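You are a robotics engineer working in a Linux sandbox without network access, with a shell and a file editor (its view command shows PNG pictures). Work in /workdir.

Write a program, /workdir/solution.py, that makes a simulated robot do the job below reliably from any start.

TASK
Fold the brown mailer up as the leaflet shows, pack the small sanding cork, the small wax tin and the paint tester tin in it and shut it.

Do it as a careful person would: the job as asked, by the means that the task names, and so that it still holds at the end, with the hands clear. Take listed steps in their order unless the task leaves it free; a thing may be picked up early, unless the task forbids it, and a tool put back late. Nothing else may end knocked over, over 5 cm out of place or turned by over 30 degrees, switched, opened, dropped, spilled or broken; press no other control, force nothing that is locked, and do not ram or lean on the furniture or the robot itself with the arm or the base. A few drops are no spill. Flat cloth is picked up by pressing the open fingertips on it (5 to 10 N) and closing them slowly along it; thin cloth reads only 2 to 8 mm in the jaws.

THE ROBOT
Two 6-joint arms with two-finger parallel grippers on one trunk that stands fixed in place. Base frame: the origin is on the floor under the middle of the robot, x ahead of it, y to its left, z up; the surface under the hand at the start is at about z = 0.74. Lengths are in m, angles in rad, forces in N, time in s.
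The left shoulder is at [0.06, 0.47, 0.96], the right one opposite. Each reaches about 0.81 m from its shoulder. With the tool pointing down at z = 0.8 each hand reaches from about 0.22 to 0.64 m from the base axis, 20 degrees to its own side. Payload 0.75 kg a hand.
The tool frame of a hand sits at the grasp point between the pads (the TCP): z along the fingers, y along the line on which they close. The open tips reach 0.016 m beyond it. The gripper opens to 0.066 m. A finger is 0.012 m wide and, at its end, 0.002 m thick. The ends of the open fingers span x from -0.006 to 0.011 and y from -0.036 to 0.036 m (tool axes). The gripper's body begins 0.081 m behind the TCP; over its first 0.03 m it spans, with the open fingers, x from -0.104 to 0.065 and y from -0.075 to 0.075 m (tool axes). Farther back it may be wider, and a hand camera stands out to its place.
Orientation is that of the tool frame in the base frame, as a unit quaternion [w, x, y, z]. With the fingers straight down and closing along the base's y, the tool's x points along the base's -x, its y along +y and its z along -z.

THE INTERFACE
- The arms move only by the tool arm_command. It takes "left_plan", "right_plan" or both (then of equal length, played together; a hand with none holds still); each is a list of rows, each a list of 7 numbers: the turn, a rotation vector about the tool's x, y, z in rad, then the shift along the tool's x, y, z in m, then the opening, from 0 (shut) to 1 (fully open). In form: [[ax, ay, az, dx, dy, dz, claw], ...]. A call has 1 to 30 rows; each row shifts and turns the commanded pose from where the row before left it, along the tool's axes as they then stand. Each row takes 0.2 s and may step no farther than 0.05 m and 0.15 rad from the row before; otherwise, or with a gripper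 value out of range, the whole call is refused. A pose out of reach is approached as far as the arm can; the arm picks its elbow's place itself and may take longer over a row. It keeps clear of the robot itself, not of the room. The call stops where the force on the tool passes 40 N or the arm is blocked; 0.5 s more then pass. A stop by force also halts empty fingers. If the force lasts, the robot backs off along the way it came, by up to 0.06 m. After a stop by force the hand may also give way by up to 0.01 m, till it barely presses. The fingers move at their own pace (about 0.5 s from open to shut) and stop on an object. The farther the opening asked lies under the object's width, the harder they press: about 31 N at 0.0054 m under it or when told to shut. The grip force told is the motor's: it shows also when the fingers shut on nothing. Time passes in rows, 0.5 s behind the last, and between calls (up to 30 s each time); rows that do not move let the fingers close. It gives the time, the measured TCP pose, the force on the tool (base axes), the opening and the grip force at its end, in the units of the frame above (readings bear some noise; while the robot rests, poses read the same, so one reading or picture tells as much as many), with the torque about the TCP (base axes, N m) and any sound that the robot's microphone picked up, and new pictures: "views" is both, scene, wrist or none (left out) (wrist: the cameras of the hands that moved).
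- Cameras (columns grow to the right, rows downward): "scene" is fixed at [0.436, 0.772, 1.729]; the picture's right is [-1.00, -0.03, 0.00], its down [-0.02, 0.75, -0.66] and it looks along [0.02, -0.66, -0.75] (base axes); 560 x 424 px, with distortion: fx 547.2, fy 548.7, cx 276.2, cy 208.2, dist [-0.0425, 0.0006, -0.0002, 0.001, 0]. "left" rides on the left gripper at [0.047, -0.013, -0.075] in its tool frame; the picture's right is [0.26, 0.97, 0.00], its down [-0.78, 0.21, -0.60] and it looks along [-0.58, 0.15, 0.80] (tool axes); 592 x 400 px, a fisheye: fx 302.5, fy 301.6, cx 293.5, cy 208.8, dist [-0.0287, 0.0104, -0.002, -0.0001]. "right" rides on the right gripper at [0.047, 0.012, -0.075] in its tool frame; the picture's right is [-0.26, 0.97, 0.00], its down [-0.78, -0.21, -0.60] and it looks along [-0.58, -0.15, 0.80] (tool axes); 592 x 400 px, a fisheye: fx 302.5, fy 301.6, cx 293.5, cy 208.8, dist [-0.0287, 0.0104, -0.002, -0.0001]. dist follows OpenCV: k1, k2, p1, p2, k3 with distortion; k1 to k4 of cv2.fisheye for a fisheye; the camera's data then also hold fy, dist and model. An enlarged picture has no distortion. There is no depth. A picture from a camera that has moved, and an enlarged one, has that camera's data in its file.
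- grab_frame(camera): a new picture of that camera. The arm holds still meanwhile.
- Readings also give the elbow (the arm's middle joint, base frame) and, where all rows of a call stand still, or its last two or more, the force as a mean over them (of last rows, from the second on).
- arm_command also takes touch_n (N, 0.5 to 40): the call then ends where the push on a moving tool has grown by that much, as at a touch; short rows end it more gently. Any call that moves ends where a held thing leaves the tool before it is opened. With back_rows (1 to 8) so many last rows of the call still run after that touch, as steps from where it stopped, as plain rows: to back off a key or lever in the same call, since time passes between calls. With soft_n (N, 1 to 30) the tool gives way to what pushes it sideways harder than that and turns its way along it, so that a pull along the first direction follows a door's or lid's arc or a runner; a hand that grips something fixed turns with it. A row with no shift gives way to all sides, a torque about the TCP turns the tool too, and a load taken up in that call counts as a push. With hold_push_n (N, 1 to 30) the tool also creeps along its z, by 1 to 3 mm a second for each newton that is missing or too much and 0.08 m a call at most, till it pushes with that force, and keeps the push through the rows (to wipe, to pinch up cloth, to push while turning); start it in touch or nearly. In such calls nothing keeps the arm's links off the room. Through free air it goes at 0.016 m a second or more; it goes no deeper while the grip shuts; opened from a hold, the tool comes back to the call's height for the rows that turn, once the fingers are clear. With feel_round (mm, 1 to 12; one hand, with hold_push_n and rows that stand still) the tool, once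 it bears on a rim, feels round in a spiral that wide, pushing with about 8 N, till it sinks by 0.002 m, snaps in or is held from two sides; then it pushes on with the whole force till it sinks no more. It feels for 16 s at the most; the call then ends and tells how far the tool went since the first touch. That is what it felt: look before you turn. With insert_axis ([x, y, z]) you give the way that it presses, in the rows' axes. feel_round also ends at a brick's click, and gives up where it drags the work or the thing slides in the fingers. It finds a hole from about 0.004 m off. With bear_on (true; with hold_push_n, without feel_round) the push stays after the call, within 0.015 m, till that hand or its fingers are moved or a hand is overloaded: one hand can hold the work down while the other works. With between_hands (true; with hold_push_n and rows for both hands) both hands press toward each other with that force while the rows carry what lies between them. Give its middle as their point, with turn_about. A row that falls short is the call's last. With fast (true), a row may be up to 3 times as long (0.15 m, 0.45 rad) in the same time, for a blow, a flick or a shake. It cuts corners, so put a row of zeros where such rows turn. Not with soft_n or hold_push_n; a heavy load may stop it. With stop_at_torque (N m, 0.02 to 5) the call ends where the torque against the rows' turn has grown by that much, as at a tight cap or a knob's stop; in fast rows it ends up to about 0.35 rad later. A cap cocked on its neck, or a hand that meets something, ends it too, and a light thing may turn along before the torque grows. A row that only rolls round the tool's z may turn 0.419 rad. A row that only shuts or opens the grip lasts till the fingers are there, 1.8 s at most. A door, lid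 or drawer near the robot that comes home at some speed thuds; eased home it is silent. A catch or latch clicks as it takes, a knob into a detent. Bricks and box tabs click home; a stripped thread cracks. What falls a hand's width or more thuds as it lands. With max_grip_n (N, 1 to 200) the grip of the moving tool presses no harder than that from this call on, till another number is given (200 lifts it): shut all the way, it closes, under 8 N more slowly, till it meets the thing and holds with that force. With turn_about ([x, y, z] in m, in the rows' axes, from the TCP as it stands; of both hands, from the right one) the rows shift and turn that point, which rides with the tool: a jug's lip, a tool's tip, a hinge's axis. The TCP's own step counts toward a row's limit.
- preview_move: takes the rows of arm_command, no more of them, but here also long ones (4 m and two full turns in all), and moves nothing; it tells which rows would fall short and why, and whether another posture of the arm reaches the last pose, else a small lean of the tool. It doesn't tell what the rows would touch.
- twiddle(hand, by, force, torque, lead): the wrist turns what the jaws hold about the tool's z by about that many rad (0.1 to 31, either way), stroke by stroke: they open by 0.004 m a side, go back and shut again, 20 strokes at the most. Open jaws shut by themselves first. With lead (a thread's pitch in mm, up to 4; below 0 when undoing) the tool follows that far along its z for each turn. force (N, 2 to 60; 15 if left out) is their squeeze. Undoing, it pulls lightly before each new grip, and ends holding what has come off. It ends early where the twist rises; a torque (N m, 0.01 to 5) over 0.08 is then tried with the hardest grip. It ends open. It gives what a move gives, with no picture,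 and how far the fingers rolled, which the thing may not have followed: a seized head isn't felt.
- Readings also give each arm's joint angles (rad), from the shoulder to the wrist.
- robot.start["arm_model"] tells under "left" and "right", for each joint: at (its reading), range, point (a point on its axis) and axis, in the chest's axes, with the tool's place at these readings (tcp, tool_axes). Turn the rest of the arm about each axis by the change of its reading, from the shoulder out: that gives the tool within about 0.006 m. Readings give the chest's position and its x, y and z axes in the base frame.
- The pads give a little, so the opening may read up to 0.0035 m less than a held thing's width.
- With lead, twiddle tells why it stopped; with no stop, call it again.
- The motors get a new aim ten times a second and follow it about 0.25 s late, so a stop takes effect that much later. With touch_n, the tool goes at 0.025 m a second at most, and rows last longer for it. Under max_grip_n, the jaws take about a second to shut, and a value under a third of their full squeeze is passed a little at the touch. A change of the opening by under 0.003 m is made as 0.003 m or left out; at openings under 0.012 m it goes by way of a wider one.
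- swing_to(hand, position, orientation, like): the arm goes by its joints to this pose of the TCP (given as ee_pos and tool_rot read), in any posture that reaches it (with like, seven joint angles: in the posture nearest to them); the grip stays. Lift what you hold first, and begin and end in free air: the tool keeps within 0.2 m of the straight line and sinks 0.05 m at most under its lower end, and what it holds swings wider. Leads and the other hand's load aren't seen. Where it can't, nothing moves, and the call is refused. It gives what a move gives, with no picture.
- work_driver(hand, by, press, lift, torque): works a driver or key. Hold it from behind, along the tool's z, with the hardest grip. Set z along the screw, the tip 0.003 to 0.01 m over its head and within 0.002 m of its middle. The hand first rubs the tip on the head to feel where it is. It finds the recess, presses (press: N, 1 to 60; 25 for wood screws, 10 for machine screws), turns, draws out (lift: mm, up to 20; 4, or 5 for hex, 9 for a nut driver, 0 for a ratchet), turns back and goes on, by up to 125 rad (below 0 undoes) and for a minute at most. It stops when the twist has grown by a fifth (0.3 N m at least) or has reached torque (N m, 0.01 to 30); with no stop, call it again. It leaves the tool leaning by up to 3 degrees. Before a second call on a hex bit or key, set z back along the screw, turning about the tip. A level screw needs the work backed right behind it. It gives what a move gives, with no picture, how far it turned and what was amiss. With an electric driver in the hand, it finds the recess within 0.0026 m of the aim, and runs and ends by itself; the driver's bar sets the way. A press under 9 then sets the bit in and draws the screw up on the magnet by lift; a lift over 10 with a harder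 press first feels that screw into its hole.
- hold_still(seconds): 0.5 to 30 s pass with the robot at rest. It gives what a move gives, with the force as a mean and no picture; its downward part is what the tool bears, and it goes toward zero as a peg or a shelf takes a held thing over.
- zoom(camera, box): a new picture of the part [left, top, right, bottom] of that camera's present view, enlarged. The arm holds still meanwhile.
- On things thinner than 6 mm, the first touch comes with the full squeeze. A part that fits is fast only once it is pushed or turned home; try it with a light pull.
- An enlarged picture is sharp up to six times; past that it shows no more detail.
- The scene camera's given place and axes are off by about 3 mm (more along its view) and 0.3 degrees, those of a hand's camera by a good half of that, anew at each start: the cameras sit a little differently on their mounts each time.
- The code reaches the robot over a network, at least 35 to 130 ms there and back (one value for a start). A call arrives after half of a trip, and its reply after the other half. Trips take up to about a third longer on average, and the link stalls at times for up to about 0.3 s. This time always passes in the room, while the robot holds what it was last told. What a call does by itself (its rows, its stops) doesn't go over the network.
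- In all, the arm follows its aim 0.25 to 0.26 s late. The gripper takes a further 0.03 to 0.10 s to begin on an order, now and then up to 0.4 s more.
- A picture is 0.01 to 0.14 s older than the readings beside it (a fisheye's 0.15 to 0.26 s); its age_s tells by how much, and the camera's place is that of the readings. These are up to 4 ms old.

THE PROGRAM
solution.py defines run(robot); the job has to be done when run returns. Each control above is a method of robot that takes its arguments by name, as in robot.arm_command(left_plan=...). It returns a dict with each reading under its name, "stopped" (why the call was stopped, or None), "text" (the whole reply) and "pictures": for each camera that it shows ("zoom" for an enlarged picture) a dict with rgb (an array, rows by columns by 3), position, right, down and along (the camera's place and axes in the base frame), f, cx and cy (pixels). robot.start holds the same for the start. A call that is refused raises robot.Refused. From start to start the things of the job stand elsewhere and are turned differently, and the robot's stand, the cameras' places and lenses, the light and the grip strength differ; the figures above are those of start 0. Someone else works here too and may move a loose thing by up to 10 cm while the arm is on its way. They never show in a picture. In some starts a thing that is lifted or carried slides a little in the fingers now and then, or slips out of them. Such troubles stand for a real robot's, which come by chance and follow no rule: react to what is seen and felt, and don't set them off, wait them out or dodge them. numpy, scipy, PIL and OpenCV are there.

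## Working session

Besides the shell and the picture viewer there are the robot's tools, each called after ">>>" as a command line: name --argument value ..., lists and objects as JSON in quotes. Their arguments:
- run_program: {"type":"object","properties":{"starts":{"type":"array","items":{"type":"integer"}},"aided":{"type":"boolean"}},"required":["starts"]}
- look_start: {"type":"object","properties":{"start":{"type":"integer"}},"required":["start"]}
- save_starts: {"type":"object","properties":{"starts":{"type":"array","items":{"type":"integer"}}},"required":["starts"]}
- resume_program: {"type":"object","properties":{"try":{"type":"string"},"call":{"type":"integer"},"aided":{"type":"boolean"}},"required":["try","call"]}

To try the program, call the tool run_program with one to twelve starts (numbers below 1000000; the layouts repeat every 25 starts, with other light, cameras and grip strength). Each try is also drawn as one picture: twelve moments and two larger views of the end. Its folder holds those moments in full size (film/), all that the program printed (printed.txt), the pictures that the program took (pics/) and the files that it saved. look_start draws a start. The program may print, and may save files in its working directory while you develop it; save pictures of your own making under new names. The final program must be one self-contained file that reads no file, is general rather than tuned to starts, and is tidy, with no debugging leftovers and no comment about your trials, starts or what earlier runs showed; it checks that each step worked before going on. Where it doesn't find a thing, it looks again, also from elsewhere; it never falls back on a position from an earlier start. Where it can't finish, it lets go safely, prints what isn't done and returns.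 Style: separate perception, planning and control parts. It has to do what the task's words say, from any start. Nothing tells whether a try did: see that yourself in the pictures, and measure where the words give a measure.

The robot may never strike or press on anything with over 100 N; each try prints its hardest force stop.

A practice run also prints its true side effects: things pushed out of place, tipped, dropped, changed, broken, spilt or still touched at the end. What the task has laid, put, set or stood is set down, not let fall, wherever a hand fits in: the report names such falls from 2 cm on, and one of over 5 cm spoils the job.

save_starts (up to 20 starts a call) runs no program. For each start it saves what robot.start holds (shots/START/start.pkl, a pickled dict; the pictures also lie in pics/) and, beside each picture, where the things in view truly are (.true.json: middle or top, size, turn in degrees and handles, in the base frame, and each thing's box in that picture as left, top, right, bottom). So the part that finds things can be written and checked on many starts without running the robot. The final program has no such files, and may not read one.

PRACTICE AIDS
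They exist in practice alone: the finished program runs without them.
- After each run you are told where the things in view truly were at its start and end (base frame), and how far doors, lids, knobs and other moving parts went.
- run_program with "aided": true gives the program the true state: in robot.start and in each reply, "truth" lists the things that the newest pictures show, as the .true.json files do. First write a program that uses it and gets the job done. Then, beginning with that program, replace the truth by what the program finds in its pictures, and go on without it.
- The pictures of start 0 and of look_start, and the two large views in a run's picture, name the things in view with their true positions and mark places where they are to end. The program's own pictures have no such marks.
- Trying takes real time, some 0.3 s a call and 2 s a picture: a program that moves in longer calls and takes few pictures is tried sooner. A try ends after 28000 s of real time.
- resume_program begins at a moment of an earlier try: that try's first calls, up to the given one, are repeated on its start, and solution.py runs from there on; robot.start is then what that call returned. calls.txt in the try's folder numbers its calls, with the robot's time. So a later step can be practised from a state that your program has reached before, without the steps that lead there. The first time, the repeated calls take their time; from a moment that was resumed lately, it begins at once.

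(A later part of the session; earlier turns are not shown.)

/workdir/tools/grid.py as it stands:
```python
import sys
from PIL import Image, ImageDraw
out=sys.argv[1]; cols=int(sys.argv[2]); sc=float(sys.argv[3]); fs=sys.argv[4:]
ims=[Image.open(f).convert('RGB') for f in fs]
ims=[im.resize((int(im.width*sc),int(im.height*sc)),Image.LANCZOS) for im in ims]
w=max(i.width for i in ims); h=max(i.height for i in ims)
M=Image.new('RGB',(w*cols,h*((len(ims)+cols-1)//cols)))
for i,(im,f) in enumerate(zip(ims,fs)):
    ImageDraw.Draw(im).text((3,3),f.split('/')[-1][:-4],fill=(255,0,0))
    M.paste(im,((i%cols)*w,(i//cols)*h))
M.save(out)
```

```bash
cd /workdir && cat src/e_control.py src/f_job.py
```

```text
# ======================================================================================
# Control
# ======================================================================================


class Servo:
    """How far a command must lead the soft, sticky joints. A Kalman filter refines it in free air.

    The state: the error of the reckoned command pose, then for each joint a factor on its friction,
    a factor on its sag, and a drifting remainder.
    """

    FRICTION = np.array([2.0, 1.3, 3.0, 2.0, 4.0, 2.0]) / 1000
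    FRICTION_PER_LEVER = np.array([0.0, 2.75, 1.3, 3.0, 3.0, 0.0]) / 1e5
    SAG_PER_LEVER = np.array([0.0, 4.35, 2.4, 8.0, 8.0, 0.0]) / 1e5
    STIFFNESS = np.array([70.0, 300.0, 250.0, 20.0, 100.0, 10.0]) * 1000  # N mm per rad
    NOISE = np.repeat([0.7, 0.004], 3)
    DRIFT = np.repeat([0.0, 0.0, 0.0, 0.0004], 6)

    def __init__(self, side, q):
        self.side = side
        self.factors = np.repeat([1.0, 1.0, 0.0], 6)
        self.covariance = np.diag(np.repeat([0.0, 0.2, 0.2, 0.001], 6) ** 2)
        self.restart(q, 6.0, 0.025)

    def restart(self, q, shift=0.3, tilt=0.002):
        """Takes the pose at `q` for the robot's present command, good to `shift` mm and `tilt` rad."""
        self.aim, self.sense, self.strain = q, np.zeros(6), np.zeros(6)
        self.command = forward(self.side, q)
        self.anchor = self.command[:3, 3]
        self.covariance[:6], self.covariance[:, :6] = 0.0, 0.0
        self.covariance[:6, :6] = np.diag(np.repeat([shift, tilt], 3) ** 2)

    def _lead_terms(self):
        lever = jacobian(self.side, self.aim, [0, 0, -130])[2]
        friction = self.sense * (self.FRICTION + self.FRICTION_PER_LEVER * np.abs(lever))
        return np.hstack([np.diag(friction), np.diag(self.SAG_PER_LEVER * lever), np.eye(6)])

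    def command_for(self, aim, push):
        strain = jacobian(self.side, aim)[:3].T @ push / self.STIFFNESS
        self.sense = np.clip(self.sense + (aim - self.aim + 0.15 * (strain - self.strain)) / 0.0006, -1, 1)
        self.aim, self.strain = aim, strain
        return forward(self.side, aim + self._lead_terms() @ self.factors + strain)

    def learn(self, q):
        """Takes in where the joints came to rest after a move through free air."""
        J = jacobian(self.side, q)
        spread = np.eye(6)
        spread[:3, 3:] = np.cross(np.eye(3), apply(self.command, TIP) - self.anchor).T
        H = np.hstack([spread, -J @ self._lead_terms()])
        P = self.covariance + np.diag(self.DRIFT**2)
        S = H @ P @ H.T + np.diag(self.NOISE**2)
        surprise = J @ (q - self.aim)
        if surprise @ np.linalg.solve(S, surprise) > 60:
            self.covariance = P + np.diag((3 * self.DRIFT) ** 2)
            return
        gain = np.linalg.solve(S, H @ P).T
        change = gain @ surprise
        self.covariance = P - gain @ S @ gain.T
        self.factors += change[6:]
        self.command = shifted(nudge(change) @ shifted(self.command, -self.anchor), self.anchor)


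class Arm:
    """One arm: its readings, its calibration and the step that it was last sent to."""

    def __init__(self, side, reply):
        self.side = side
        self.offsets = np.zeros(6)
        self.read(reply)
        self.servo = Servo(side, self.q)
        self.opening, self.push = self.width, np.zeros(3)

    def read(self, reply):
        name, s = NAME[self.side], -self.side
        q = np.array(reply[name + "_joint angles"])[[0, 1, 3, 4, 5, 6]] * [s, 1, 1, s, 1, s]
        missing = 1000 * np.array(reply[name + "_ee_pos"]) - forward(self.side, q)[:3, 3]
        self.q = q + np.linalg.pinv(jacobian(self.side, q, np.zeros(3))[:3]) @ missing
        self.width = 1000 * reply[name + "_width"]
        self.force = np.array(reply[name + "_ft_force"])

    @property
    def pose(self):
        return forward(self.side, self.q + self.offsets)

    @property
    def goal(self):
        return Step(forward(self.side, self.servo.aim + self.offsets), self.opening, self.push)

    @property
    def miss(self):
        """From where the fingertips were sent to where they are."""
        return apply(self.pose, TIP) - apply(self.goal.pose, TIP)

    def joints_for(self, T):
        q = solve_arm(self.side, T)
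        if q is None:
            raise Trouble(f"the {NAME[self.side]} hand cannot reach {np.round(T[:3, 3])}")
        return q

    def command_for(self, step):
        self.opening, self.push = step.opening, step.push
        return self.servo.command_for(self.joints_for(step.pose) - self.offsets, step.push)

    def row_to(self, command):
        change = inverse(self.servo.command) @ command
        self.servo.command = command
        claw = np.clip(self.opening / FULL_OPENING, 0, 1)
        return [float(x) for x in (*rotvec(change[:3, :3]), *change[:3, 3] / 1000, claw)]

    def stopped(self):
        self.servo.restart(self.q, 6.0, 0.025)
        self.push = np.zeros(3)


def rows_between(A, B, speed, turn_speed=0.13):
    way = np.linalg.norm(apply(B, TIP) - apply(A, TIP))
    angle = np.linalg.norm(rotvec(A[:3, :3].T @ B[:3, :3]))
    return max(1, int(np.ceil(max(way / speed, angle / turn_speed))))


class Rig:
    """Moves the hands along true poses, given in the base frame."""

    def __init__(self, robot):
        self.robot = robot
        self.arms = {side: Arm(side, robot.start) for side in SIDES}

    def move(self, side, steps, speed=12.0, free=False, **options):
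        self.follow({side: steps}, speed, free, **options)

    def follow(self, paths, speed=12.0, free=False, **options):
        """Takes each hand in `paths` straight from step to step, all in time; `speed` is in mm a row.

        `free` says that the hands touch nothing at the end.
        """
        dense = {side: [self.arms[side].goal] for side in paths}
        for steps in zip(*paths.values()):
            legs = [(dense[side][-1], step) for side, step in zip(paths, steps)]
            rows = max(rows_between(a.pose, b.pose, speed) for a, b in legs)
            for side, (a, b) in zip(paths, legs):
                dense[side] += [a.toward(b, (i + 1) / rows) for i in range(rows)]
        self._play({side: steps[1:] for side, steps in dense.items()}, free, **options)

    def swing(self, goals):
        """Takes each hand in `goals` through free air to its step, by the shortest way for the joints."""
        ways = {}
        for side, step in goals.items():
            arm = self.arms[side]
            ways[side] = np.array([arm.servo.aim + arm.offsets, arm.joints_for(step.pose)])
        rows = 2 + int(max((np.abs(way[1] - way[0]) * [12, 12, 10, 7, 7, 7]).max() for way in ways.values()))
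        self._play({side: [Step(forward(side, q), goals[side].opening) for q in np.linspace(*way, rows)[1:]]
                    for side, way in ways.items()}, free=True)

    def travel(self, side, step, blocks):
        """Takes a hand through free air to its step, round the `blocks` and the other arm."""
        arm, other = self.arms[side], self.arms[-side]
        room = Room(side, max(step.opening, arm.width), blocks, arm_spheres(-side, other.q + other.offsets, other.width))
        way = room.way(arm.servo.aim + arm.offsets, arm.joints_for(step.pose))
        self._play({side: [Step(forward(side, q), step.opening) for q in way[1:]]}, free=True)

    def wait(self, seconds):
        self._read(self.robot.hold_still(seconds=seconds))

    def _play(self, paths, free, carrying=False, **options):
        arms = [self.arms[side] for side in paths]
        for arm in arms:
            for step in paths[arm.side]:
                arm.joints_for(step.pose)
        plans, step_of_row = {arm.side: [] for arm in arms}, []
        for number, steps in enumerate(zip(*paths.values())):
            legs = [(arm.servo.command, arm.command_for(step)) for arm, step in zip(arms, steps)]
            rows = max(rows_between(A, B, 45.0, 0.148) for A, B in legs)
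            step_of_row += [number] * rows
            for arm, (A, B) in zip(arms, legs):
                plans[arm.side] += [arm.row_to(blend(A, B, (i + 1) / rows)) for i in range(rows)]
        for first in range(0, len(step_of_row), 30):
            rows = {NAME[side] + "_plan": plan[first:first + 30] for side, plan in plans.items()}
            reply = self.robot.arm_command(**rows, **options)
            self._read(reply)
            why = reply["stopped"] or ("from this posture" in reply["text"] and "the arm could not follow")
            if why:
                for arm in self.arms.values():
                    arm.stopped()
                if "left the tool" not in why or carrying:
                    raise Trouble(why)
                reached = step_of_row[first + int(re.search(r"row (\d+)", why)[1]) - 1]
                return self._play({side: steps[reached:] for side, steps in paths.items()}, free, **options)
        if free and "out of reach" not in reply["text"]:
            for arm in arms:
                arm.servo.learn(arm.q)

    def _read(self, reply):
        for arm in self.arms.values():
            arm.read(reply)


# ======================================================================================
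# The job
# ======================================================================================


class Job:
    def __init__(self, robot):
        self.rig = Rig(robot)
        self.mailer = None

    # ---- moving in the mailer's frame

    def in_base(self, side, step):
        return step.mirrored(side).placed(self.mailer.frame)

    def now(self, side):
        """Where a hand is, as a step for the left hand."""
        arm = self.rig.arms[side]
        return Step(inverse(self.mailer.frame) @ arm.pose, arm.opening).mirrored(side)

    def do(self, side, steps, speed=12.0, free=False, **options):
        self.rig.move(side, [self.in_base(side, step) for step in steps], speed, free, **options)

    def travel(self, side, step):
        self.rig.travel(side, self.in_base(side, step), mailer_blocks(self.mailer) + self.other_blocks())

    def approach(self, side, step, distance=70.0):
        self.travel(side, backed_off(step, distance).moved(distance / 3 * EZ))
        self.do(side, [backed_off(step, distance / 2), step], 25, free=True)

    def withdraw(self, side, distance=70.0):
        step = self.now(side)
        self.do(side, [backed_off(step, distance / 2), backed_off(step, distance).moved(distance / 3 * EZ)], 25, free=True)

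    def stand_by(self, *sides):
        for side in sides:
            self.travel(side, standby())

    def press(self, side, step, force=15.0):
        """Sets the fingertips down and leaves them pressing."""
        self.approach(side, step.moved(10 * EZ))
        self.do(side, [step.moved(EZ), step.pushing(-6 * EZ)], 5)
        step = step.resting_at(self.now(side).lowest[2]).pushing(-force * EZ)
        self.do(side, [step])
        return step

    # ---- folding

    def nip(self, side, u, edge_v, radius, top, force=7.0):
        outside = at_edge(np.array([u, edge_v + 5, 0]))
        level = (self.press(side, outside, 1.0).pose - outside.pose)[2, 3]
        start = np.array([u, edge_v + 1, level])
        butting = at_edge(start)
        self.do(side, [butting.pushing([0, -2.5, -1]), butting.pushing([0, -3, -8]), butting.pushing([0, -force, -6])], 1.5)
        start += (self.now(side).pose - butting.pose)[:3, 3] * [0, 1, 1]
        self.do(side, nip_arc(start, radius, top, force), 14)
        self.do(side, [self.now(side).moved([0, 15, 10])])
```

```bash
cd /workdir && cat exp/dev.py mk.sh last.sh && for e in 13 14 15; do echo "#### e$e"; cat exp/e$e.py; done
```

```text
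# ---- development helpers (never in the final program)
import pickle,os,time
T0=time.time()
np.set_printoptions(precision=1,suppress=True,linewidth=200)
class Spy:
    def __init__(s,robot,n0=0): s.r=robot; s.start=robot.start; s.Refused=robot.Refused; s.n=n0; s.last=robot.start; s.th={}; s._t(robot.start)
    def _t(s,r):
        for t in r.get('truth',[]): s.th[t['name'].replace('brown mailer ','')]=dict(t,n=s.n)
    def __getattr__(s,k):
        def f(**kw):
            s.n+=1; r=getattr(s.r,k)(**kw); s.last=r; s._t(r)
            ex={a:b for a,b in r.items() if a not in('text','t','truth','pictures','stops so far') and not a.startswith(('stopped ','left_','right_','chest','left joints','right joints')) and b}
            if ex: LOG('  call',s.n,str(ex)[:190])
            for l in r.get('text','').split('\n'):
                if re.search('click|thud|sound|crack|hear',l): LOG('  SOUND',s.n,l[:150])
            return r
        return f
    def ang(s,*names):
        return ' '.join(f"{n}={s.th[n]['now']:.0f}{'' if s.th[n]['n']==s.n else '?'}" for n in (names or [k for k,v in s.th.items() if abs(v.get('now',0))>1]) if n in s.th)
    def box(s):
        t=s.th['brown mailer']; b=np.r_[np.array(t['centre'])*1000,t['yaw'],t['tilt']]
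        if abs(b-s.__dict__.get('_b',0)).max()<1.5: return ''
        s._b=b; return 'box %d %d %d yaw %d tilt %d'%tuple(b)
def LOG(*a):
    with open('log.txt','a') as f: print(*a,file=f)
_half=[(-101.5,0),(-104.5,7.4),(-112,10.5),(-112,85),(-109.2,85),(-108.2,109.3),(-93.7,133.7),(-61,133.7),(-57,129.7),(-55,129.7),(-55,146.2),(-51,146.2),(-48,207.7),(-39,207.7),(-37,210.7),(-20,210.7),(-18,207.7),(18,207.7),(20,210.7),(37,210.7),(39,207.7),(48,207.7),(51,146.2),(55,146.2),(55,129.7),(57,129.7),(61,133.7),(93.7,133.7),(108.2,109.3),(109.2,85),(112,85),(112,77),(114,77),(116,87.3),(122.3,97.3),(130.7,107),(143,116.7),(158,125.3),(191.7,125.3),(208.5,77),(216,77),(216,72.3),(246.7,72.3),(254.4,70.8),(260.8,66.4),(265.2,60),(266.7,52.3)]
def _outline():
    poly=np.array(_half+[(u,-v) for u,v in _half[:0:-1]]); P=[];N=[]
    for a,b in zip(poly,np.roll(poly,-1,0)):
        L=np.linalg.norm(b-a); n=int(L/4)
        if L>=9:
            for s in (np.arange(n)+.5)/n: P.append([*(a+(b-a)*s),CARD]); N.append(np.array([-(b-a)[1],(b-a)[0],0])/L)
    return np.array(P),np.array(N)
def match_flat(view,M):
    P,N=_outline(); T=np.cross(N,EZ)
    im=cv2.GaussianBlur(view.rgb.astype(np.float32),(0,0),0.7); s=im.sum(2); dm=im[...,0]-im[...,2]; ch=dm/(s+60)
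    ok=cv2.erode((cv2.GaussianBlur(s,(0,0),2)>230).astype(np.uint8),np.ones((7,7))).astype(np.float32)
    C0=inverse(M)@view.frame; x=np.zeros(6)
    for it,rng in enumerate([40,40,40,30,20,12,8,5,4,4]):
        C=C0@nudge(x); p=view.project(P,C); t=unit(view.project(P+T*.1,C)-p); n=np.c_[-t[:,1],t[:,0]]
        n*=np.sign(((view.project(P+N*.1,C)-p)*n).sum(1))[:,None]
        ds=np.arange(-rng,rng+.1,.25 if rng<10 else 1); q=p[:,None]+n[:,None]*ds[None,:,None]
        I=ch if rng>10 else dm/500
        g=(sample(I,q-n[:,None]*1.2)-sample(I,q+n[:,None]*1.2))*sample(ok,q)
        j=g.argmax(1); good=(g.max(1)>0.03)&(j>0)&(j<len(ds)-1); tg=p+n*ds[j][:,None]
        f=lambda x: np.r_[((view.project(P[good],C0@nudge(x))-tg[good])*n[good]).sum(1),x[:3]/(.3 if it<3 else 3 if it<6 else 100)]
        r=least_squares(f,x,loss='cauchy',f_scale=max(0.5,rng/8),x_scale=[1]*3+[.005]*3); x=r.x
    return P[good],tg[good],n[good],np.median(abs(r.fun))
def tool(point,along,closing,at=TIP):
    z=unit(along); y=unit(np.asarray(closing,float)-z*(z@np.asarray(closing,float))); R=np.stack([np.cross(y,z),y,z],1)
    return pose(R,np.asarray(point,float)-R@at)
def lean(az,tilt): return np.array([cosd(az)*sind(tilt),sind(az)*sind(tilt),-cosd(tilt)])
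def flat(az): return np.array([cosd(az),sind(az),0])
def mount0(side):
    r=unit([.257*side,.966,0]); a=unit([-.577,.153*side,.802]); r=unit(r-a*(a@r)); return pose(np.stack([r,np.cross(a,r),a],1),[47.3,-12.5*side,-75.8])
def dev_calibrate(rig,M):
    obs=[]; c=apply(M,[50,0,0])
    for side in (RIGHT,LEFT):
        rig.swing({-side:Step(tool([300,-side*330,980],-EZ,flat(90+side*30)),66)})
        az=heading(c-shoulder(side))
        for roll,laz,tilt,hgt in ((-85,-20,15,140),(-40,50,30,90),(0,0,5,150),(20,-55,32,90),(85,20,15,140)):
            T=tool([0,0,0],lean(az+laz,tilt),flat(az+90+roll)); d=T[:3,2]+.6*(T@mount0(side))[:3,2]
            T=Step(shifted(T,c+d/d[2]*hgt),66); rig.swing({side:T})
            v=View(rig.robot.grab_frame(camera=NAME[side])['pictures'][NAME[side]],rig.arms[side].pose@mount0(side)) if rig.wait(.5) is None else 0
            P,tg,n,e=match_flat(v,M)
            if e<.35: obs.append((side,rig.arms[side].q.copy(),v,P,tg,n))
    sig=np.tile([.03]*6+[1.7]*3+[.003]*3,2)
    def res(x):
        o=[x/sig*1.5]
        for side,q,v,P,tg,n in obs:
            y=x[:12] if side==LEFT else x[12:]
            o.append(((v.project(apply(M,P),forward(side,q+y[:6])@mount0(side)@nudge(y[6:]))-tg)*n).sum(1))
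        return np.concatenate(o)
    x=least_squares(res,np.zeros(24),x_scale=sig,loss='soft_l1',f_scale=3).x
    r=least_squares(res,x,x_scale=sig,loss='soft_l1'); LOG('calib',len(obs),r.x/sig,np.median(abs(r.fun)))
    for side,y in zip(SIDES,r.x.reshape(2,12)): rig.arms[side].offsets=y[:6]; rig.arms[side].mount=mount0(side)@nudge(y[6:])
TN={'front':'front wall','back':'back wall','lid':'lid','tuck':'tuck flap'}
for _s in SIDES:
    for _a,_b in (('front ear',)*2,('back ear',)*2,('outer','outer wall'),('top','wall top'),('inner','inner wall'),('wing','lid wing')): TN[_a,_s]=NAME[_s]+' '+_b
def short(n): return n if isinstance(n,str) else ''.join(w[0] for w in n[0].split())+'LR'[n[1]<0]
def true_mailer(R):
    t=R.th['brown mailer']; return Mailer(on_table(t['centre'][0]*1000,t['centre'][1]*1000,t['yaw']+90),{k:R.th[v]['now'] for k,v in TN.items() if v in R.th})
def changes(R):
    old=R.__dict__.setdefault('_a',{}); o=[]
    for k,v in TN.items():
        if v in R.th and abs(R.th[v]['now']-old.get(k,0))>1: old[k]=R.th[v]['now']; o.append(f'{short(k)}={old[k]:.0f}')
    return ' '.join(o)+' '+R.box()
class _P(pickle.Pickler):
    def persistent_id(s,o):
        if isinstance(o,Spy): return 'robot'
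        if isinstance(o,type) and globals().get(o.__name__) is o and o.__module__==Rig.__module__: return o.__name__
def save(job,name):
    R=job.rig.robot
    with open(f'ck_{name}.pkl','wb') as f: _P(f).dump((R.n,R.th,job))
    LOG('CHECKPOINT',name,R.n,'t',R.last.get('t'),'real',int(time.time()-T0))
def restore(robot):
    import base64,io
    R=Spy(robot)
    class U(pickle.Unpickler):
        def persistent_load(s,p): return R if p=='robot' else globals()[p]
    R.n,th,job=U(io.BytesIO(base64.b64decode(CK))).load(); R.th=th|R.th
    for a in job.rig.arms.values(): a.servo.__dict__.setdefault('strain',np.zeros(6))
    return job
def dev_zoom(job,p=(0,0,60),hw=150):
    v=job.dev_scene; c=v.project(apply(job.mailer.frame,p)); w=hw*v.focal[0]/np.linalg.norm(apply(job.mailer.frame,p)-v.frame[:3,3])
    job.rig.robot.zoom(camera='scene',box=[int(max(0,c[0]-w*1.33)),int(max(0,c[1]-w)),int(min(560,c[0]+w*1.33)),int(min(424,c[1]+w))])
SG=np.array([100,600,400,30,150,30.])
def _hook():
    do=Job.do
    def f(s,side,steps,*a,**k):
        try: do(s,side,steps,*a,**k)
        finally:
            R=s.rig.robot; A=s.rig.arms[side]; Q=s.mailer.frame[:3,:3].T*np.array([[1],[side],[1]])
            ch=changes(R)
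            if ch.strip() or np.linalg.norm(A.miss)>4: LOG(R.n,NAME[side][0],apply(steps[-1].pose,TIP).round().astype(int),'miss',Q@A.miss,'f',Q@(A.push+np.linalg.lstsq(jacobian(side,A.q)[:3].T/SG[:,None],A.servo.STIFFNESS*(A.servo.aim-A.q)/SG,rcond=None)[0]),'w%.0f'%A.width,ch)
    Job.do=f
_hook()
def use_truth():
    def look(s,*a,**k): s.mailer=true_mailer(s.rig.robot)
    Job.look=look
def dev_start(robot):
    job=Job(Spy(robot)); job.dev_scene=View(robot.start['pictures']['scene']); job.dev_scene.rgb=None
    return job
THN={'cork':'small sanding cork','wax':'small wax tin','paint':'paint tester tin'}
def thing(j,n): t=j.rig.robot.th[THN[n]]; return t['centre'][0]*1000,t['centre'][1]*1000,t['yaw']
def carry_thing(j,side,A,B,w,tilt=0,up=60):
    a=at_thing(A,tilt,66); b=at_thing(B,tilt,0); r=j.rig
    r.swing({side:a.moved(70*EZ)}); r.move(side,[a],20,free=True); r.move(side,[a.opened(0)]); LOG('grip',r.arms[side].width)
    r.move(side,[a.opened(0).moved(up*EZ),b.moved(up*EZ)],30); r.move(side,[b.moved(12*EZ)],15); r.move(side,[b],6); LOG('down',r.arms[side].miss,r.arms[side].force)
    r.move(side,[b.opened(w+5)]); r.move(side,[b.opened(w+5).moved(up*EZ)],15,free=True)
def relocate(j,side,to):
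    s=pinch(j.mailer.folds,'front',(-90,35),0,-1,30); j.approach(side,s); j.do(side,[s.opened(0)])
    j.rig.move(side,[s.opened(0).mirrored(side).placed(to)],15); j.look(); j.do(side,[j.now(side).opened(30)]); j.withdraw(side); j.look()
def _ob(j): return [block(on_table(*thing(j,n)),(-35,-35,0),(35,35,26)) for n in THN]+[block(np.eye(4),(620,-600,700),(900,200,1000))]
Job.other_blocks=_ob
#!/bin/bash
# mk.sh exp/x.py [checkpoint.pkl]
cd /workdir; cat src/*.py exp/dev.py > solution.py
[ -n "$2" ] && echo "CK='$(base64 -w0 $2)'" >> solution.py
cat $1 >> solution.py; python3 -c "import ast;ast.parse(open('solution.py').read())"; date
#!/bin/bash
cd /workdir; date; D=$(ls -d runs/* | tail -1); echo $D; cat $D/log.txt; P=$(ls $D/pics/*.png | grep -v /000_ | tail -${1:-9}); [ -n "$P" ] && python3 tools/grid.py view/a.png ${2:-3} ${3:-0.8} $P
#### e13
def run(robot):
    use_truth(); j=restore(robot)
    st=hand([0,20,CARD],30,0,WIDE).resting_at(CARD); st=j.press(RIGHT,st,5)
    j.rig.move(RIGHT,[st.mirrored(RIGHT).placed(on_table(315,0,0))],8); j.look(); j.withdraw(RIGHT); j.look(); j.stand_by(RIGHT)
    j.press(LEFT,floor_hold(BACK),20); j.look(); save(j,'held')
    for i in range(4):
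        j.nip(RIGHT,78,EAR_END_V,49,36); j.look()
        if j.mailer.folds['back ear',RIGHT]>6: break
    j.withdraw(RIGHT); save(j,'ear')
    s=under_ear(BACK); j.approach(RIGHT,s[0])
    j.do(RIGHT,s[1:4],6)
    for t in s[4:]: j.do(RIGHT,[t],6)
    dev_zoom(j)
    for A in ((35,50),(65,80),(95,)): j.do(RIGHT,wall_between_jaws(BACK,A))
    dev_zoom(j); j.do(RIGHT,wall_between_jaws(BACK,(70,50,30))); j.withdraw(RIGHT,100); j.withdraw(LEFT,100); j.look(); dev_zoom(j); save(j,'back1')
    j.press(LEFT,side_hold(BACK)); j.look()
    a0=j.mailer.folds['back']-10
    if a0<20: return
    j.approach(RIGHT,wall_over(BACK,[a0])[0],100)
    for A in ((60,75),(90,105),(120,135),(150,165)): j.do(RIGHT,wall_over(BACK,A))
    dev_zoom(j); j.do(RIGHT,wall_over(BACK,(145,125,105,85,65))); j.withdraw(RIGHT,100); j.look(); dev_zoom(j); save(j,'back2')
#### e14
def overbend(j,end,top,hold,mid,fin):
    f=j.mailer.folds; W=WALL_AT[end]; M0=j.mailer.frame
    s=ear_held(end,f[W],f[EAR_AT[end],RIGHT],36); j.approach(RIGHT,s); j.do(RIGHT,[s.opened(0)])
    loc=lambda a,M,e=None: ear_held(end,a,e).mirrored(RIGHT).placed(inverse(M0)@M).mirrored(RIGHT)
    A=np.linspace(f[W],top,11)[1:]
    for B in (A[:5],A[5:]): j.do(RIGHT,[loc(a,blend(M0,mid,np.interp(a,[60,120],[0,1]))) for a in B])
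    if hold: j.rig.wait(hold)
    j.do(RIGHT,[loc(a,mid) for a in (130,118,105)]+[loc(94,mid,-10),loc(84,mid,-5)]); j.do(RIGHT,[loc(84,fin,-5)])
    j.do(RIGHT,[j.now(RIGHT).opened(36)]); j.withdraw(RIGHT,80); j.look()
def run(robot):
    use_truth(); j=restore(robot); j.look(); j.stand_by(LEFT)
    overbend(j,BACK,146,10,on_table(380,0,12),on_table(440,0,0)); j.stand_by(LEFT,RIGHT); dev_zoom(j); save(j,'back2')
    j.press(LEFT,floor_hold(FRONT),20); j.look()
    for i in range(4):
        j.nip(RIGHT,-78,EAR_END_V,49,36); j.look()
        if j.mailer.folds['front ear',RIGHT]>6: break
    j.withdraw(RIGHT)
    s=under_ear(FRONT); j.approach(RIGHT,s[0]); j.do(RIGHT,s[1:4],8); j.do(RIGHT,s[4:])
    j.do(RIGHT,wall_raised(FRONT,(15,30,45,58))); j.do(RIGHT,wall_raised(FRONT,(42,25))); j.do(RIGHT,[j.now(RIGHT).opened(36)]); j.withdraw(RIGHT); j.withdraw(LEFT,100); j.look(); save(j,'front1')
    overbend(j,FRONT,146,10,on_table(440,0,0),on_table(420,0,0)); j.stand_by(LEFT,RIGHT); dev_zoom(j); save(j,'front2')
#### e15
def do_side(j,side):
    j.press(-side,box_hold(),18); j.look()
    for i in range(4):
        j.nip(side,-8,INNER_END_V,58,46); j.look(); f=j.mailer.folds
        if f['top',side]+f['inner',side]>7: break
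    j.withdraw(side)
    S=side_raised(); j.approach(side,S[0]); j.do(side,S[1:4],8)
    for a,b in ((4,7),(7,9),(9,12)): j.do(side,S[a:b])
    S=side_rolled(); j.do(side,S[:7]); j.do(side,S[7:10]); j.do(side,S[10:12]); j.do(side,S[12:])
    j.do(side,[S[12].opened(20)]); j.withdraw(side); j.stand_by(side); j.withdraw(-side); j.stand_by(-side); j.look(); dev_zoom(j)
def run(robot):
    use_truth(); j=restore(robot); j.look()
    for end in (FRONT,BACK):
        f=j.mailer.folds; W=WALL_AT[end]
        s=ear_held(end,f[W],f[EAR_AT[end],RIGHT],24); j.approach(RIGHT,s); j.do(RIGHT,[s.opened(0)]+[ear_held(end,a) for a in (92,105,120,138)])
        j.do(RIGHT,[ear_pressed(end,a) for a in (147,156,165)],4); j.rig.wait(3)
        j.do(RIGHT,[ear_pressed(end,150).pushing([0,0,0])]+[ear_held(end,a) for a in (135,120,105)]+[ear_held(end,92,-5),ear_held(end,92,-5,24)]); j.withdraw(RIGHT); j.look(); j.stand_by(RIGHT)
    save(j,'walls')
    for side in (RIGHT,LEFT):
        j.press(-side,side_hold(1),12); j.look()
        for end in (BACK,FRONT):
            f=j.mailer.folds; e=f[EAR_AT[end],side]; j.approach(side,ear_turned(f,end,e,24))
            j.do(side,[ear_turned(f,end,a) for a in (e,*np.linspace(e,122,7))]); j.rig.wait(6)
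            j.do(side,[ear_turned(f,end,a) for a in (100,80,68)]+[ear_turned(f,end,68,24)]); j.withdraw(side); j.look()
        j.withdraw(-side); j.stand_by(LEFT,RIGHT)
    dev_zoom(j); save(j,'ears')
    do_side(j,LEFT); save(j,'side1')
    if j.mailer.folds['inner',LEFT]>70: do_side(j,RIGHT); save(j,'side2')
```

```bash
cd /workdir && for e in 20 21 26 30; do echo "#### e$e"; cat exp/e$e.py; done; cat tools/opt.py tools/clear.py
```

```text
#### e20
def hold_front(j,side,to):
    s=front_hold(j.mailer.folds['front'],30); j.approach(side,s); j.do(side,[s.opened(0),front_hold()])
    j.rig.move(side,[front_hold().mirrored(side).placed(to)],15); j.mailer=Mailer(to,j.mailer.folds); j.do(side,[front_hold().pushing(-16*EZ)]); j.look()
def let_go(j,side): j.do(side,[j.now(side).opened(26)]); j.withdraw(side); j.look()
def raise_side(j,side):
    for i in range(4):
        j.nip(side,-10,INNER_END_V,58,46); j.look(); f=j.mailer.folds
        if f['top',side]+f['inner',side]>7: break
    j.withdraw(side)
    S=side_raised(); j.approach(side,S[0]); j.do(side,S[1:4],8)
    for a,b in ((4,7),(7,9),(9,12)): j.do(side,S[a:b])
    j.rig.wait(4); j.do(side,S[10:5:-1]); j.withdraw(side); j.look()
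def roll(j,side):
    S=side_rolled(); j.travel(side,S[0].moved([0,35,5]))
    for a,b in ((0,3),(3,5),(5,7),(7,8),(8,9),(9,10)): j.do(side,S[a:b])
    for z in (30,18):
        s=astride((HALF_WIDTH-2.4,z),0,0,False); j.do(side,[s]); j.rig.wait(1); LOG('pinch',z,j.rig.robot.last.get('sound'),changes(j.rig.robot),j.rig.arms[side].width)
        j.do(side,[s.opened(22)]); j.look()
        if j.mailer.folds['inner',side]>85: break
        j.do(side,[s.opened(22).moved(-12*EZ)])
    j.do(side,[j.now(side).opened(40)]); j.withdraw(side,90); j.look(); j.stand_by(side); j.look()
    return j.mailer.folds['inner',side]>70
def do_crimp(j,side,end):
    f=j.mailer.folds; E=(EAR_AT[end],LEFT); S=crimp(f|{E:f[EAR_AT[end],side]},E,end*88,-90-end*30)
    j.approach(side,S[0],40); j.do(side,S[1:6]); j.do(side,S[6:-1]+[S[-1].opened(9)]); j.do(side,S[-2::-1]); j.withdraw(side,40); j.look()
def run(robot):
    use_truth(); j=restore(robot); j.look(); side=LEFT; R=j.rig.robot
    let_go(j,-side); f=j.mailer.folds; e=f['back ear',-side]; j.approach(-side,ear_turned(f,BACK,e,24))
    s=ear_turned(f|{'back':87},BACK,e); j.do(-side,[ear_turned(f,BACK,e),s,s.pushing(-8*EZ)]); j.look(); ok=roll(j,side)
    let_go(j,-side); j.stand_by(-side); dev_zoom(j); save(j,'side1')
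    r=R.preview_move(left_plan=[[0,0,0,0,0,0,1]]); LOG(r['text'][:600])
    A=j.rig.arms[LEFT]; C=A.servo.command; p0=A.pose[:3,3]
    try:
        r=R.swing_to(hand='left',position=list(C[:3,3]/1000),orientation=list(np.roll(Rotation.from_matrix(C[:3,:3]).as_quat(),1))); j.rig._read(r); LOG(r['text'][:200],r['t'],A.pose[:3,3]-p0)
        for d in (20,-20): j.do(LEFT,[standby().moved(d*EZ)]); LOG(A.miss)
    except Exception as e: LOG(e)
    if ok:
        side=RIGHT; hold_front(j,-side,on_table(425,-30*side,0)); do_crimp(j,side,BACK); do_crimp(j,side,FRONT); raise_side(j,side); save(j,'raised2'); roll(j,side)
        let_go(j,-side); j.stand_by(-side); dev_zoom(j); save(j,'side2')
#### e21
def hold_front(j,side,to):
    s=front_hold(j.mailer.folds['front'],30); j.approach(side,s); j.do(side,[s.opened(0),front_hold()])
    j.rig.move(side,[front_hold().mirrored(side).placed(to)],15); j.mailer=Mailer(to,j.mailer.folds); j.do(side,[front_hold().pushing(-16*EZ)]); j.look()
def let_go(j,side): j.do(side,[j.now(side).opened(26)]); j.withdraw(side); j.look()
def raise_side(j,side):
    for i in range(4):
        j.nip(side,-10,INNER_END_V,58,46); j.look(); f=j.mailer.folds
        if f['top',side]+f['inner',side]>7: break
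    j.withdraw(side)
    S=side_raised(); j.approach(side,S[0]); j.do(side,S[1:4],8)
    for a,b in ((4,7),(7,9),(9,12)): j.do(side,S[a:b])
    j.rig.wait(4); j.do(side,S[10:5:-1]); j.withdraw(side); j.look()
def info(j,tag):
    R=j.rig.robot; j.look(); M=inverse(j.mailer.frame)
    LOG(tag,R.n,'ff',R.last.get('left_finger_force'),'w',j.rig.arms[LEFT].width,*[f"{n[5:10]} {R.th[n]['now']}{'' if R.th[n]['n']==R.n else '?'} {apply(M,np.array(R.th[n]['centre'])*1000)[1:]}" for n in ('left outer wall','left wall top','left inner wall','left back ear','left front ear')])
def run(robot):
    use_truth(); j=restore(robot); j.look(); side=LEFT; R=j.rig.robot
    let_go(j,-side); f=j.mailer.folds; e=f['back ear',-side]; j.approach(-side,ear_turned(f,BACK,e,24))
    s=ear_turned(f|{'back':87},BACK,e); j.do(-side,[ear_turned(f,BACK,e),s,s.pushing(-8*EZ)]); j.look()
    S=side_rolled(); j.travel(side,S[0].moved([0,35,5]))
    j.do(side,S[:9]); j.do(side,[astride((HALF_WIDTH+SKIN+1,z),t,w,False) for z,t,w in ((34,2,26),(24,0,30))]); info(j,'down'); save(j,'astride')
    j.do(side,[astride((HALF_WIDTH+SKIN+1,z),t,w,False) for z,t,w in ((16,0,34),(9,0,36))]); info(j,'low')
    for w in (28,22,16,0):
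        j.do(side,[astride((HALF_WIDTH+SKIN,9),0,max(w,10),False).opened(w)]); info(j,w)
    dev_zoom(j,(0,80,30),60); R.grab_frame(camera='left'); R.grab_frame(camera='right')
    s=j.now(side)
    for p in ((0,0,6),(0,0,-15),(0,6,0),(0,-6,0)):
        j.do(side,[s.pushing(p)]*2); info(j,p)
#### e26
def hold_front(j,side,to):
    s=front_hold(j.mailer.folds['front'],30); j.approach(side,s); j.do(side,[s.opened(0),front_hold()])
    j.rig.move(side,[front_hold().mirrored(side).placed(to)],15); j.mailer=Mailer(to,j.mailer.folds); j.do(side,[front_hold().pushing(-16*EZ)]); j.look()
def let_go(j,side): j.do(side,[j.now(side).opened(26)]); j.withdraw(side); j.look()
def raise_side(j,side):
    for i in range(4):
        j.nip(side,-10,INNER_END_V,58,46); j.look(); f=j.mailer.folds
        if f['top',side]+f['inner',side]>7: break
    j.withdraw(side)
    S=side_raised(); j.approach(side,S[0]); j.do(side,S[1:4],8)
    for a,b in ((4,7),(7,9),(9,12)): j.do(side,S[a:b])
    j.rig.wait(4); j.do(side,S[10:5:-1]); j.withdraw(side); j.look()
def info(j,tag):
    R=j.rig.robot; j.look(); M=inverse(j.mailer.frame)
    LOG(tag,R.n,'ff',R.last.get('left_finger_force'),'w',j.rig.arms[LEFT].width,*[f"{n[5:10]} {R.th[n]['now']}{'' if R.th[n]['n']==R.n else '?'} {apply(M,np.array(R.th[n]['centre'])*1000)[1:]}" for n in ('left outer wall','left wall top','left inner wall','left back ear','left front ear')])
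def hz(j,side,p,hw):
    A=j.rig.arms[side]; v=View(j.rig.robot.start['pictures'].get(NAME[side]) or j.cam,A.pose@A.mount); P=apply(j.mailer.frame,p); c=v.project(P); w=hw*300/np.linalg.norm(P-v.frame[:3,3])
    j.rig.robot.zoom(camera=NAME[side],box=[int(max(0,c[0]-w*1.48)),int(max(0,c[1]-w)),int(min(592,c[0]+w*1.48)),int(min(400,c[1]+w))])
def info(j,tag):
    R=j.rig.robot; j.look(); f=j.mailer.folds; e=apply(j.mailer.placement(('inner',LEFT)),[0,212.3,CARD/2])
    LOG(tag,R.n,'ff',R.last.get('left_finger_force'),'w%.1f'%j.rig.arms[LEFT].width,[f[k,LEFT] for k in('outer','top','inner')],e[1:],'dz%.1f'%j.rig.arms[LEFT].miss[2])
def run(robot):
    use_truth(); j=restore(robot); j.look(); side=LEFT; R=j.rig.robot
    j.do(side,[astride((HALF_WIDTH+SKIN+1,z),t,w,False) for z,t,w in ((18,0,33),(10,0,35))])
    A=lambda w: astride((HALF_WIDTH+SKIN,10),0,max(w,10),False).opened(w)
    j.do(side,[A(w) for w in (29,23,17)]); info(j,17)
    for g in (3,4,5,6,7.5):
        j.do(side,[A(0)],max_grip_n=g); info(j,g); j.rig.wait(1); info(j,g)
        if j.rig.arms[side].width<9.5: break
    j.do(side,[A(0)],max_grip_n=1); j.rig.wait(2); info(j,'1N')
    for g,f in ((3,10),(6,18),(10,24)):
        if j.mailer.folds['top',side]>85: break
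        j.do(side,[A(0).pushing(-f*EZ)]*3,max_grip_n=g); info(j,(g,f))
        j.do(side,[A(0).opened(16)]*2); info(j,'open'); j.do(side,[A(0)],max_grip_n=7.5); info(j,'shut')
    j.do(side,[A(0).opened(24)],max_grip_n=200); info(j,'open'); j.withdraw(side); j.stand_by(side); let_go(j,-side); j.stand_by(-side); dev_zoom(j); info(j,'end'); save(j,'side1')
#### e30
def hold_front(j,side,to):
    s=front_hold(j.mailer.folds['front'],30); j.approach(side,s); j.do(side,[s.opened(0),front_hold()])
    j.rig.move(side,[front_hold().mirrored(side).placed(to)],15); j.mailer=Mailer(to,j.mailer.folds); j.do(side,[front_hold().pushing(-16*EZ)]); j.look()
def let_go(j,side): j.do(side,[j.now(side).opened(26)]); j.withdraw(side); j.look()
def raise_side(j,side):
    for i in range(4):
        j.nip(side,-10,INNER_END_V,58,46); j.look(); f=j.mailer.folds
        if f['top',side]+f['inner',side]>7: break
    j.withdraw(side)
    S=side_raised(); j.approach(side,S[0]); j.do(side,S[1:4],8)
    for a,b in ((4,7),(7,9),(9,12)): j.do(side,S[a:b])
    j.rig.wait(4); j.do(side,S[10:5:-1]); j.withdraw(side); j.look()
def info(j,tag):
    R=j.rig.robot; j.look(); M=inverse(j.mailer.frame)
    LOG(tag,R.n,'ff',R.last.get('left_finger_force'),'w',j.rig.arms[LEFT].width,*[f"{n[5:10]} {R.th[n]['now']}{'' if R.th[n]['n']==R.n else '?'} {apply(M,np.array(R.th[n]['centre'])*1000)[1:]}" for n in ('left outer wall','left wall top','left inner wall','left back ear','left front ear')])
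def hz(j,side,p,hw):
    A=j.rig.arms[side]; v=View(j.rig.robot.start['pictures'].get(NAME[side]) or j.cam,A.pose@A.mount); P=apply(j.mailer.frame,p); c=v.project(P); w=hw*300/np.linalg.norm(P-v.frame[:3,3])
    j.rig.robot.zoom(camera=NAME[side],box=[int(max(0,c[0]-w*1.48)),int(max(0,c[1]-w)),int(min(592,c[0]+w*1.48)),int(min(400,c[1]+w))])
def info(j,tag):
    R=j.rig.robot; j.look(); f=j.mailer.folds; e=apply(j.mailer.placement(('inner',LEFT)),[0,212.3,CARD/2])
    LOG(tag,R.n,'ff',R.last.get('left_finger_force'),'w%.1f'%j.rig.arms[LEFT].width,[f[k,LEFT] for k in('outer','top','inner')],e[1:],'dz%.1f'%j.rig.arms[LEFT].miss[2])
def run(robot):
    use_truth(); j=restore(robot); j.look(); side=LEFT; R=j.rig.robot; arm=j.rig.arms[side]
    A=lambda w,z=10: astride((HALF_WIDTH+SKIN,z),0,10,False).opened(w)
    for z in (6,2,-2): j.do(side,[A(9.5,z)],2); info(j,z)
    for w in (9.5,9.0,9.8,8.5):
        if j.mailer.folds['top',side]>80: break
        j.do(side,[A(14,-2)]); j.do(side,[A(14,14)]); j.do(side,[A(w,14)]); j.rig.wait(.5); info(j,('w',w))
        for z in (6,-2): j.do(side,[A(w,z)],2); info(j,z)
    save(j,'end')
# parameter search for strokes
import os; os.environ['OMP_NUM_THREADS']='1'; os.environ['OPENBLAS_NUM_THREADS']='1'
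exec(open('/workdir/tools/clear.py').read())
import multiprocessing as mp
def rate(frames,ign=(),tips=(),lim=14):
    "frames: (mailer,{side:step in base}); ign: panels fingers may touch; tips: panels tips may touch. Returns sorted margins"
    w,Q=check('',frames,lim=lim,skip=tuple(tips)+tuple(ign),quiet=True)
    c=[(round(float(d),1),f'{a}/{b}@{i}') for (a,b),(d,i) in w.items() if not (a[1:4] in('fin','tip') and b in ign)]
    c=[(((d*2+4 if d>0 else d*8+4) if n[1:4] in('fin','tip') and '/plat' not in n else d),n) for d,n in c]
    for s,q in Q.items():
        if not q: continue
        q=np.array(q); L='LR'[s<0]
        c+=[((q[:,2].min()-12)*.8,L+'sing'),((125-q[:,2].max())*1.2,L+'q5'),((175-abs(q[:,[1,3]]).max())*.8,L+'q46'),((603-q[:,0].max())/2,L+'reach')]
        if len(q)>1 and abs(np.diff(q[:,1:],axis=0)).max()>150: c.append((-30,L+'flip'))
    return sorted((round(float(d),1),n) for d,n in c)
def cost(c,lim=14): return sum(max(0,lim-d)**2*(1 if i==0 else .25) for i,(d,n) in enumerate(c))
def _ev(p): 
    c=_F(**p); return cost(c)+_REG(p),c
def optimise(F,space,n=240,rounds=5,seed=0,top=3,reg=lambda p:0,init=()):
    global _F,_REG; _F=F; _REG=reg; rng=np.random.default_rng(seed); R=[]
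    with mp.Pool() as pool:
        for r in range(rounds):
            P=list(init) if r==0 else []
            for i in range(n if r==0 else n//2):
                if r==0: P.append({k:(v[rng.integers(len(v))] if isinstance(v,list) else round(rng.uniform(*v))) for k,v in space.items()})
                else:
                    b=R[min(int(rng.exponential(4)),len(R)-1)][2]
                    P.append({k:(b[k] if isinstance(v,list) else round(np.clip(b[k]+rng.normal()*(v[1]-v[0])*.2/r,*v))) for k,v in space.items()})
            R+=[(*e,p) for e,p in zip(pool.map(_ev,P),P)]; R.sort(key=lambda t:t[0])
    for e,c,p in R[:top]: print('%.0f'%e,' '.join(f'{k}={v}' for k,v in p.items()),[x for x in c[:4] if x[0]<14])
    return R[0][2]
def B(m,side,s): return s.mirrored(side).placed(m.frame)
# offline clearance checker
import glob
exec(''.join(open(f).read() for f in sorted(glob.glob('/workdir/src/*.py'))))
from scipy.spatial import ConvexHull
import itertools
np.set_printoptions(precision=1,suppress=True,linewidth=200)
class Hull:
    def __init__(s,pts,d=6):
        pts=np.array(pts,float); h=ConvexHull(pts); s.eq=np.unique(np.round(h.equations,5),axis=0); P=[pts]
        for t in h.simplices:
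            for a,b in ((0,1),(1,2),(0,2)):
                a,b=pts[t[a]],pts[t[b]]; P.append(np.linspace(a,b,int(np.linalg.norm(a-b)/d)+2))
        P=np.vstack(P); _,i=np.unique(np.round(P/(d*.6)),axis=0,return_index=True); s.P=np.vstack([pts,P[i]]); s.c=pts.mean(0); s.r=np.linalg.norm(pts-s.c,axis=1).max(); s.pts=pts; s.tri=h.simplices
    def sd(s,P): return (P@s.eq[:,:3].T+s.eq[:,3]).max(1)
def box(x,y,z): return list(itertools.product(x,y,z))
_sec=[(16,(-2.5,8.5),(0,2)),(2.5,(-7,11),(.3,7)),(-32,(-21,18),(4,22.3)),(-55,(-28,28),(6.5,26)),(-77,(-28,28),(6.5,26))]
FING={j:[Hull(box(a[1],np.array(a[2])*j,[a[0]])+box(b[1],np.array(b[2])*j,[b[0]]),4) for a,b in zip(_sec,_sec[1:])] for j in (1,-1)}
BODY={s:dict(rail=Hull(box((-19,19),(-75,75),(-100,-77))),body=Hull(box((-30,30),(-33,33),(-225,-100)),10),d405=Hull(box((-115,-65),(-25,25),(-140,-96))),brk=Hull(box((-70,-19),(-10,10),(-125,-100))),cam=Hull(box((40,65),(-12.5*s-14,-12.5*s+14),(-92,-70))+box([19],(-8,8),(-100,-85)))) for s in SIDES}
FORE=Hull(box((-28,28),(-28,28),(-300,0)),14)
PH={n:Hull([(*p,z) for p in P.polygon for z in (0,CARD)],4) for n,P in PANELS.items()}
PLAT=Hull(box((0,180),(-600,600),(790,833)),15)
def hand_parts(side,step):
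    T=step.pose; o=[(('tip' if i==0 else 'fing')+'+-'[j<0],h,T@pose(p=(0,j*step.opening/2,0))) for j in (1,-1) for i,h in enumerate(FING[j])]
    o+=[(n,h,T) for n,h in BODY[side].items()]
    q=solve_arm(side,T)
    if q is not None: o.append(('fore',FORE,pose(_rz(q[0])@_ry(q[1]+q[2]),apply(T,[0,0,-200]))))
    return o
def nm(n): return n if isinstance(n,str) else n[0].replace(' ','_')+'LR'[n[1]<0]
def card_parts(m): return [(nm(n),PH[n],m.frame@m.placement(n)) for n in PANELS]
def dist(A,B,lim):
    out={}
    for na,ha,Ta in A:
        for nb,hb,Tb in B:
            T=inverse(Tb)@Ta
            if hb.sd(apply(T,ha.c)[None])[0]-ha.r>lim: continue
            d=hb.sd(apply(T,ha.P)).min()
            if d>lim: continue
            d2=ha.sd(apply(inverse(T),hb.P)).min(); d=min(d,d2) if min(d,d2)<0 else max(d,d2)
            if d<lim: out[na,nb]=min(d,out.get((na,nb),99))
    return out
def check(title,frames,lim=8,skip=(),quiet=False):
    "frames: list of (mailer,{side:step in base frame})"
    worst={}; Q={s:[] for s in SIDES}
    def put(k,d,i):
        if d<worst.get(k,(99,))[0]: worst[k]=(d,i)
    for i,(m,st) in enumerate(frames):
        C=card_parts(m); H={s:hand_parts(s,t) for s,t in st.items()}
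        for s in H:
            L='LR'[s<0]; q=solve_arm(s,st[s].pose)
            if q is None: put((L,'UNREACH'),-99,i)
            else: Q[s].append(np.r_[np.linalg.norm(apply(st[s].pose,[0,0,-200])-shoulder(s)),np.degrees(q[3:])])
            for (a,b),d in dist(H[s],C,lim).items():
                if not (a.startswith('tip') and b in skip): put((L+a,b),d,i)
            for (a,b),d in dist(H[s],[('plat',PLAT,np.eye(4))],25).items(): put((L+a,b),d-15,i)
            for n,h,T in H[s]:
                z=apply(T,h.pts)[:,2].min()-TABLE_Z
                if z<lim and not n.startswith('tip'): put((L+n,'table'),z,i)
        if len(H)==2:
            for (a,b),d in dist(H[LEFT],H[RIGHT],lim+10).items(): put(('L'+a,'R'+b),d-10,i)
    if not quiet:
        print('##',title,*[f"| {'LR'[s<0]} reach {np.max(q,0)[0]:.0f} q345 {np.min(q,0)[1:].round()}..{np.max(q,0)[1:].round()}" for s,q in Q.items() if q])
        print('   ',', '.join(f'{a}/{b} {d:.0f}@{i}' for (a,b),(d,i) in sorted(worst.items(),key=lambda t:t[1])[:12]))
    return worst,Q
```

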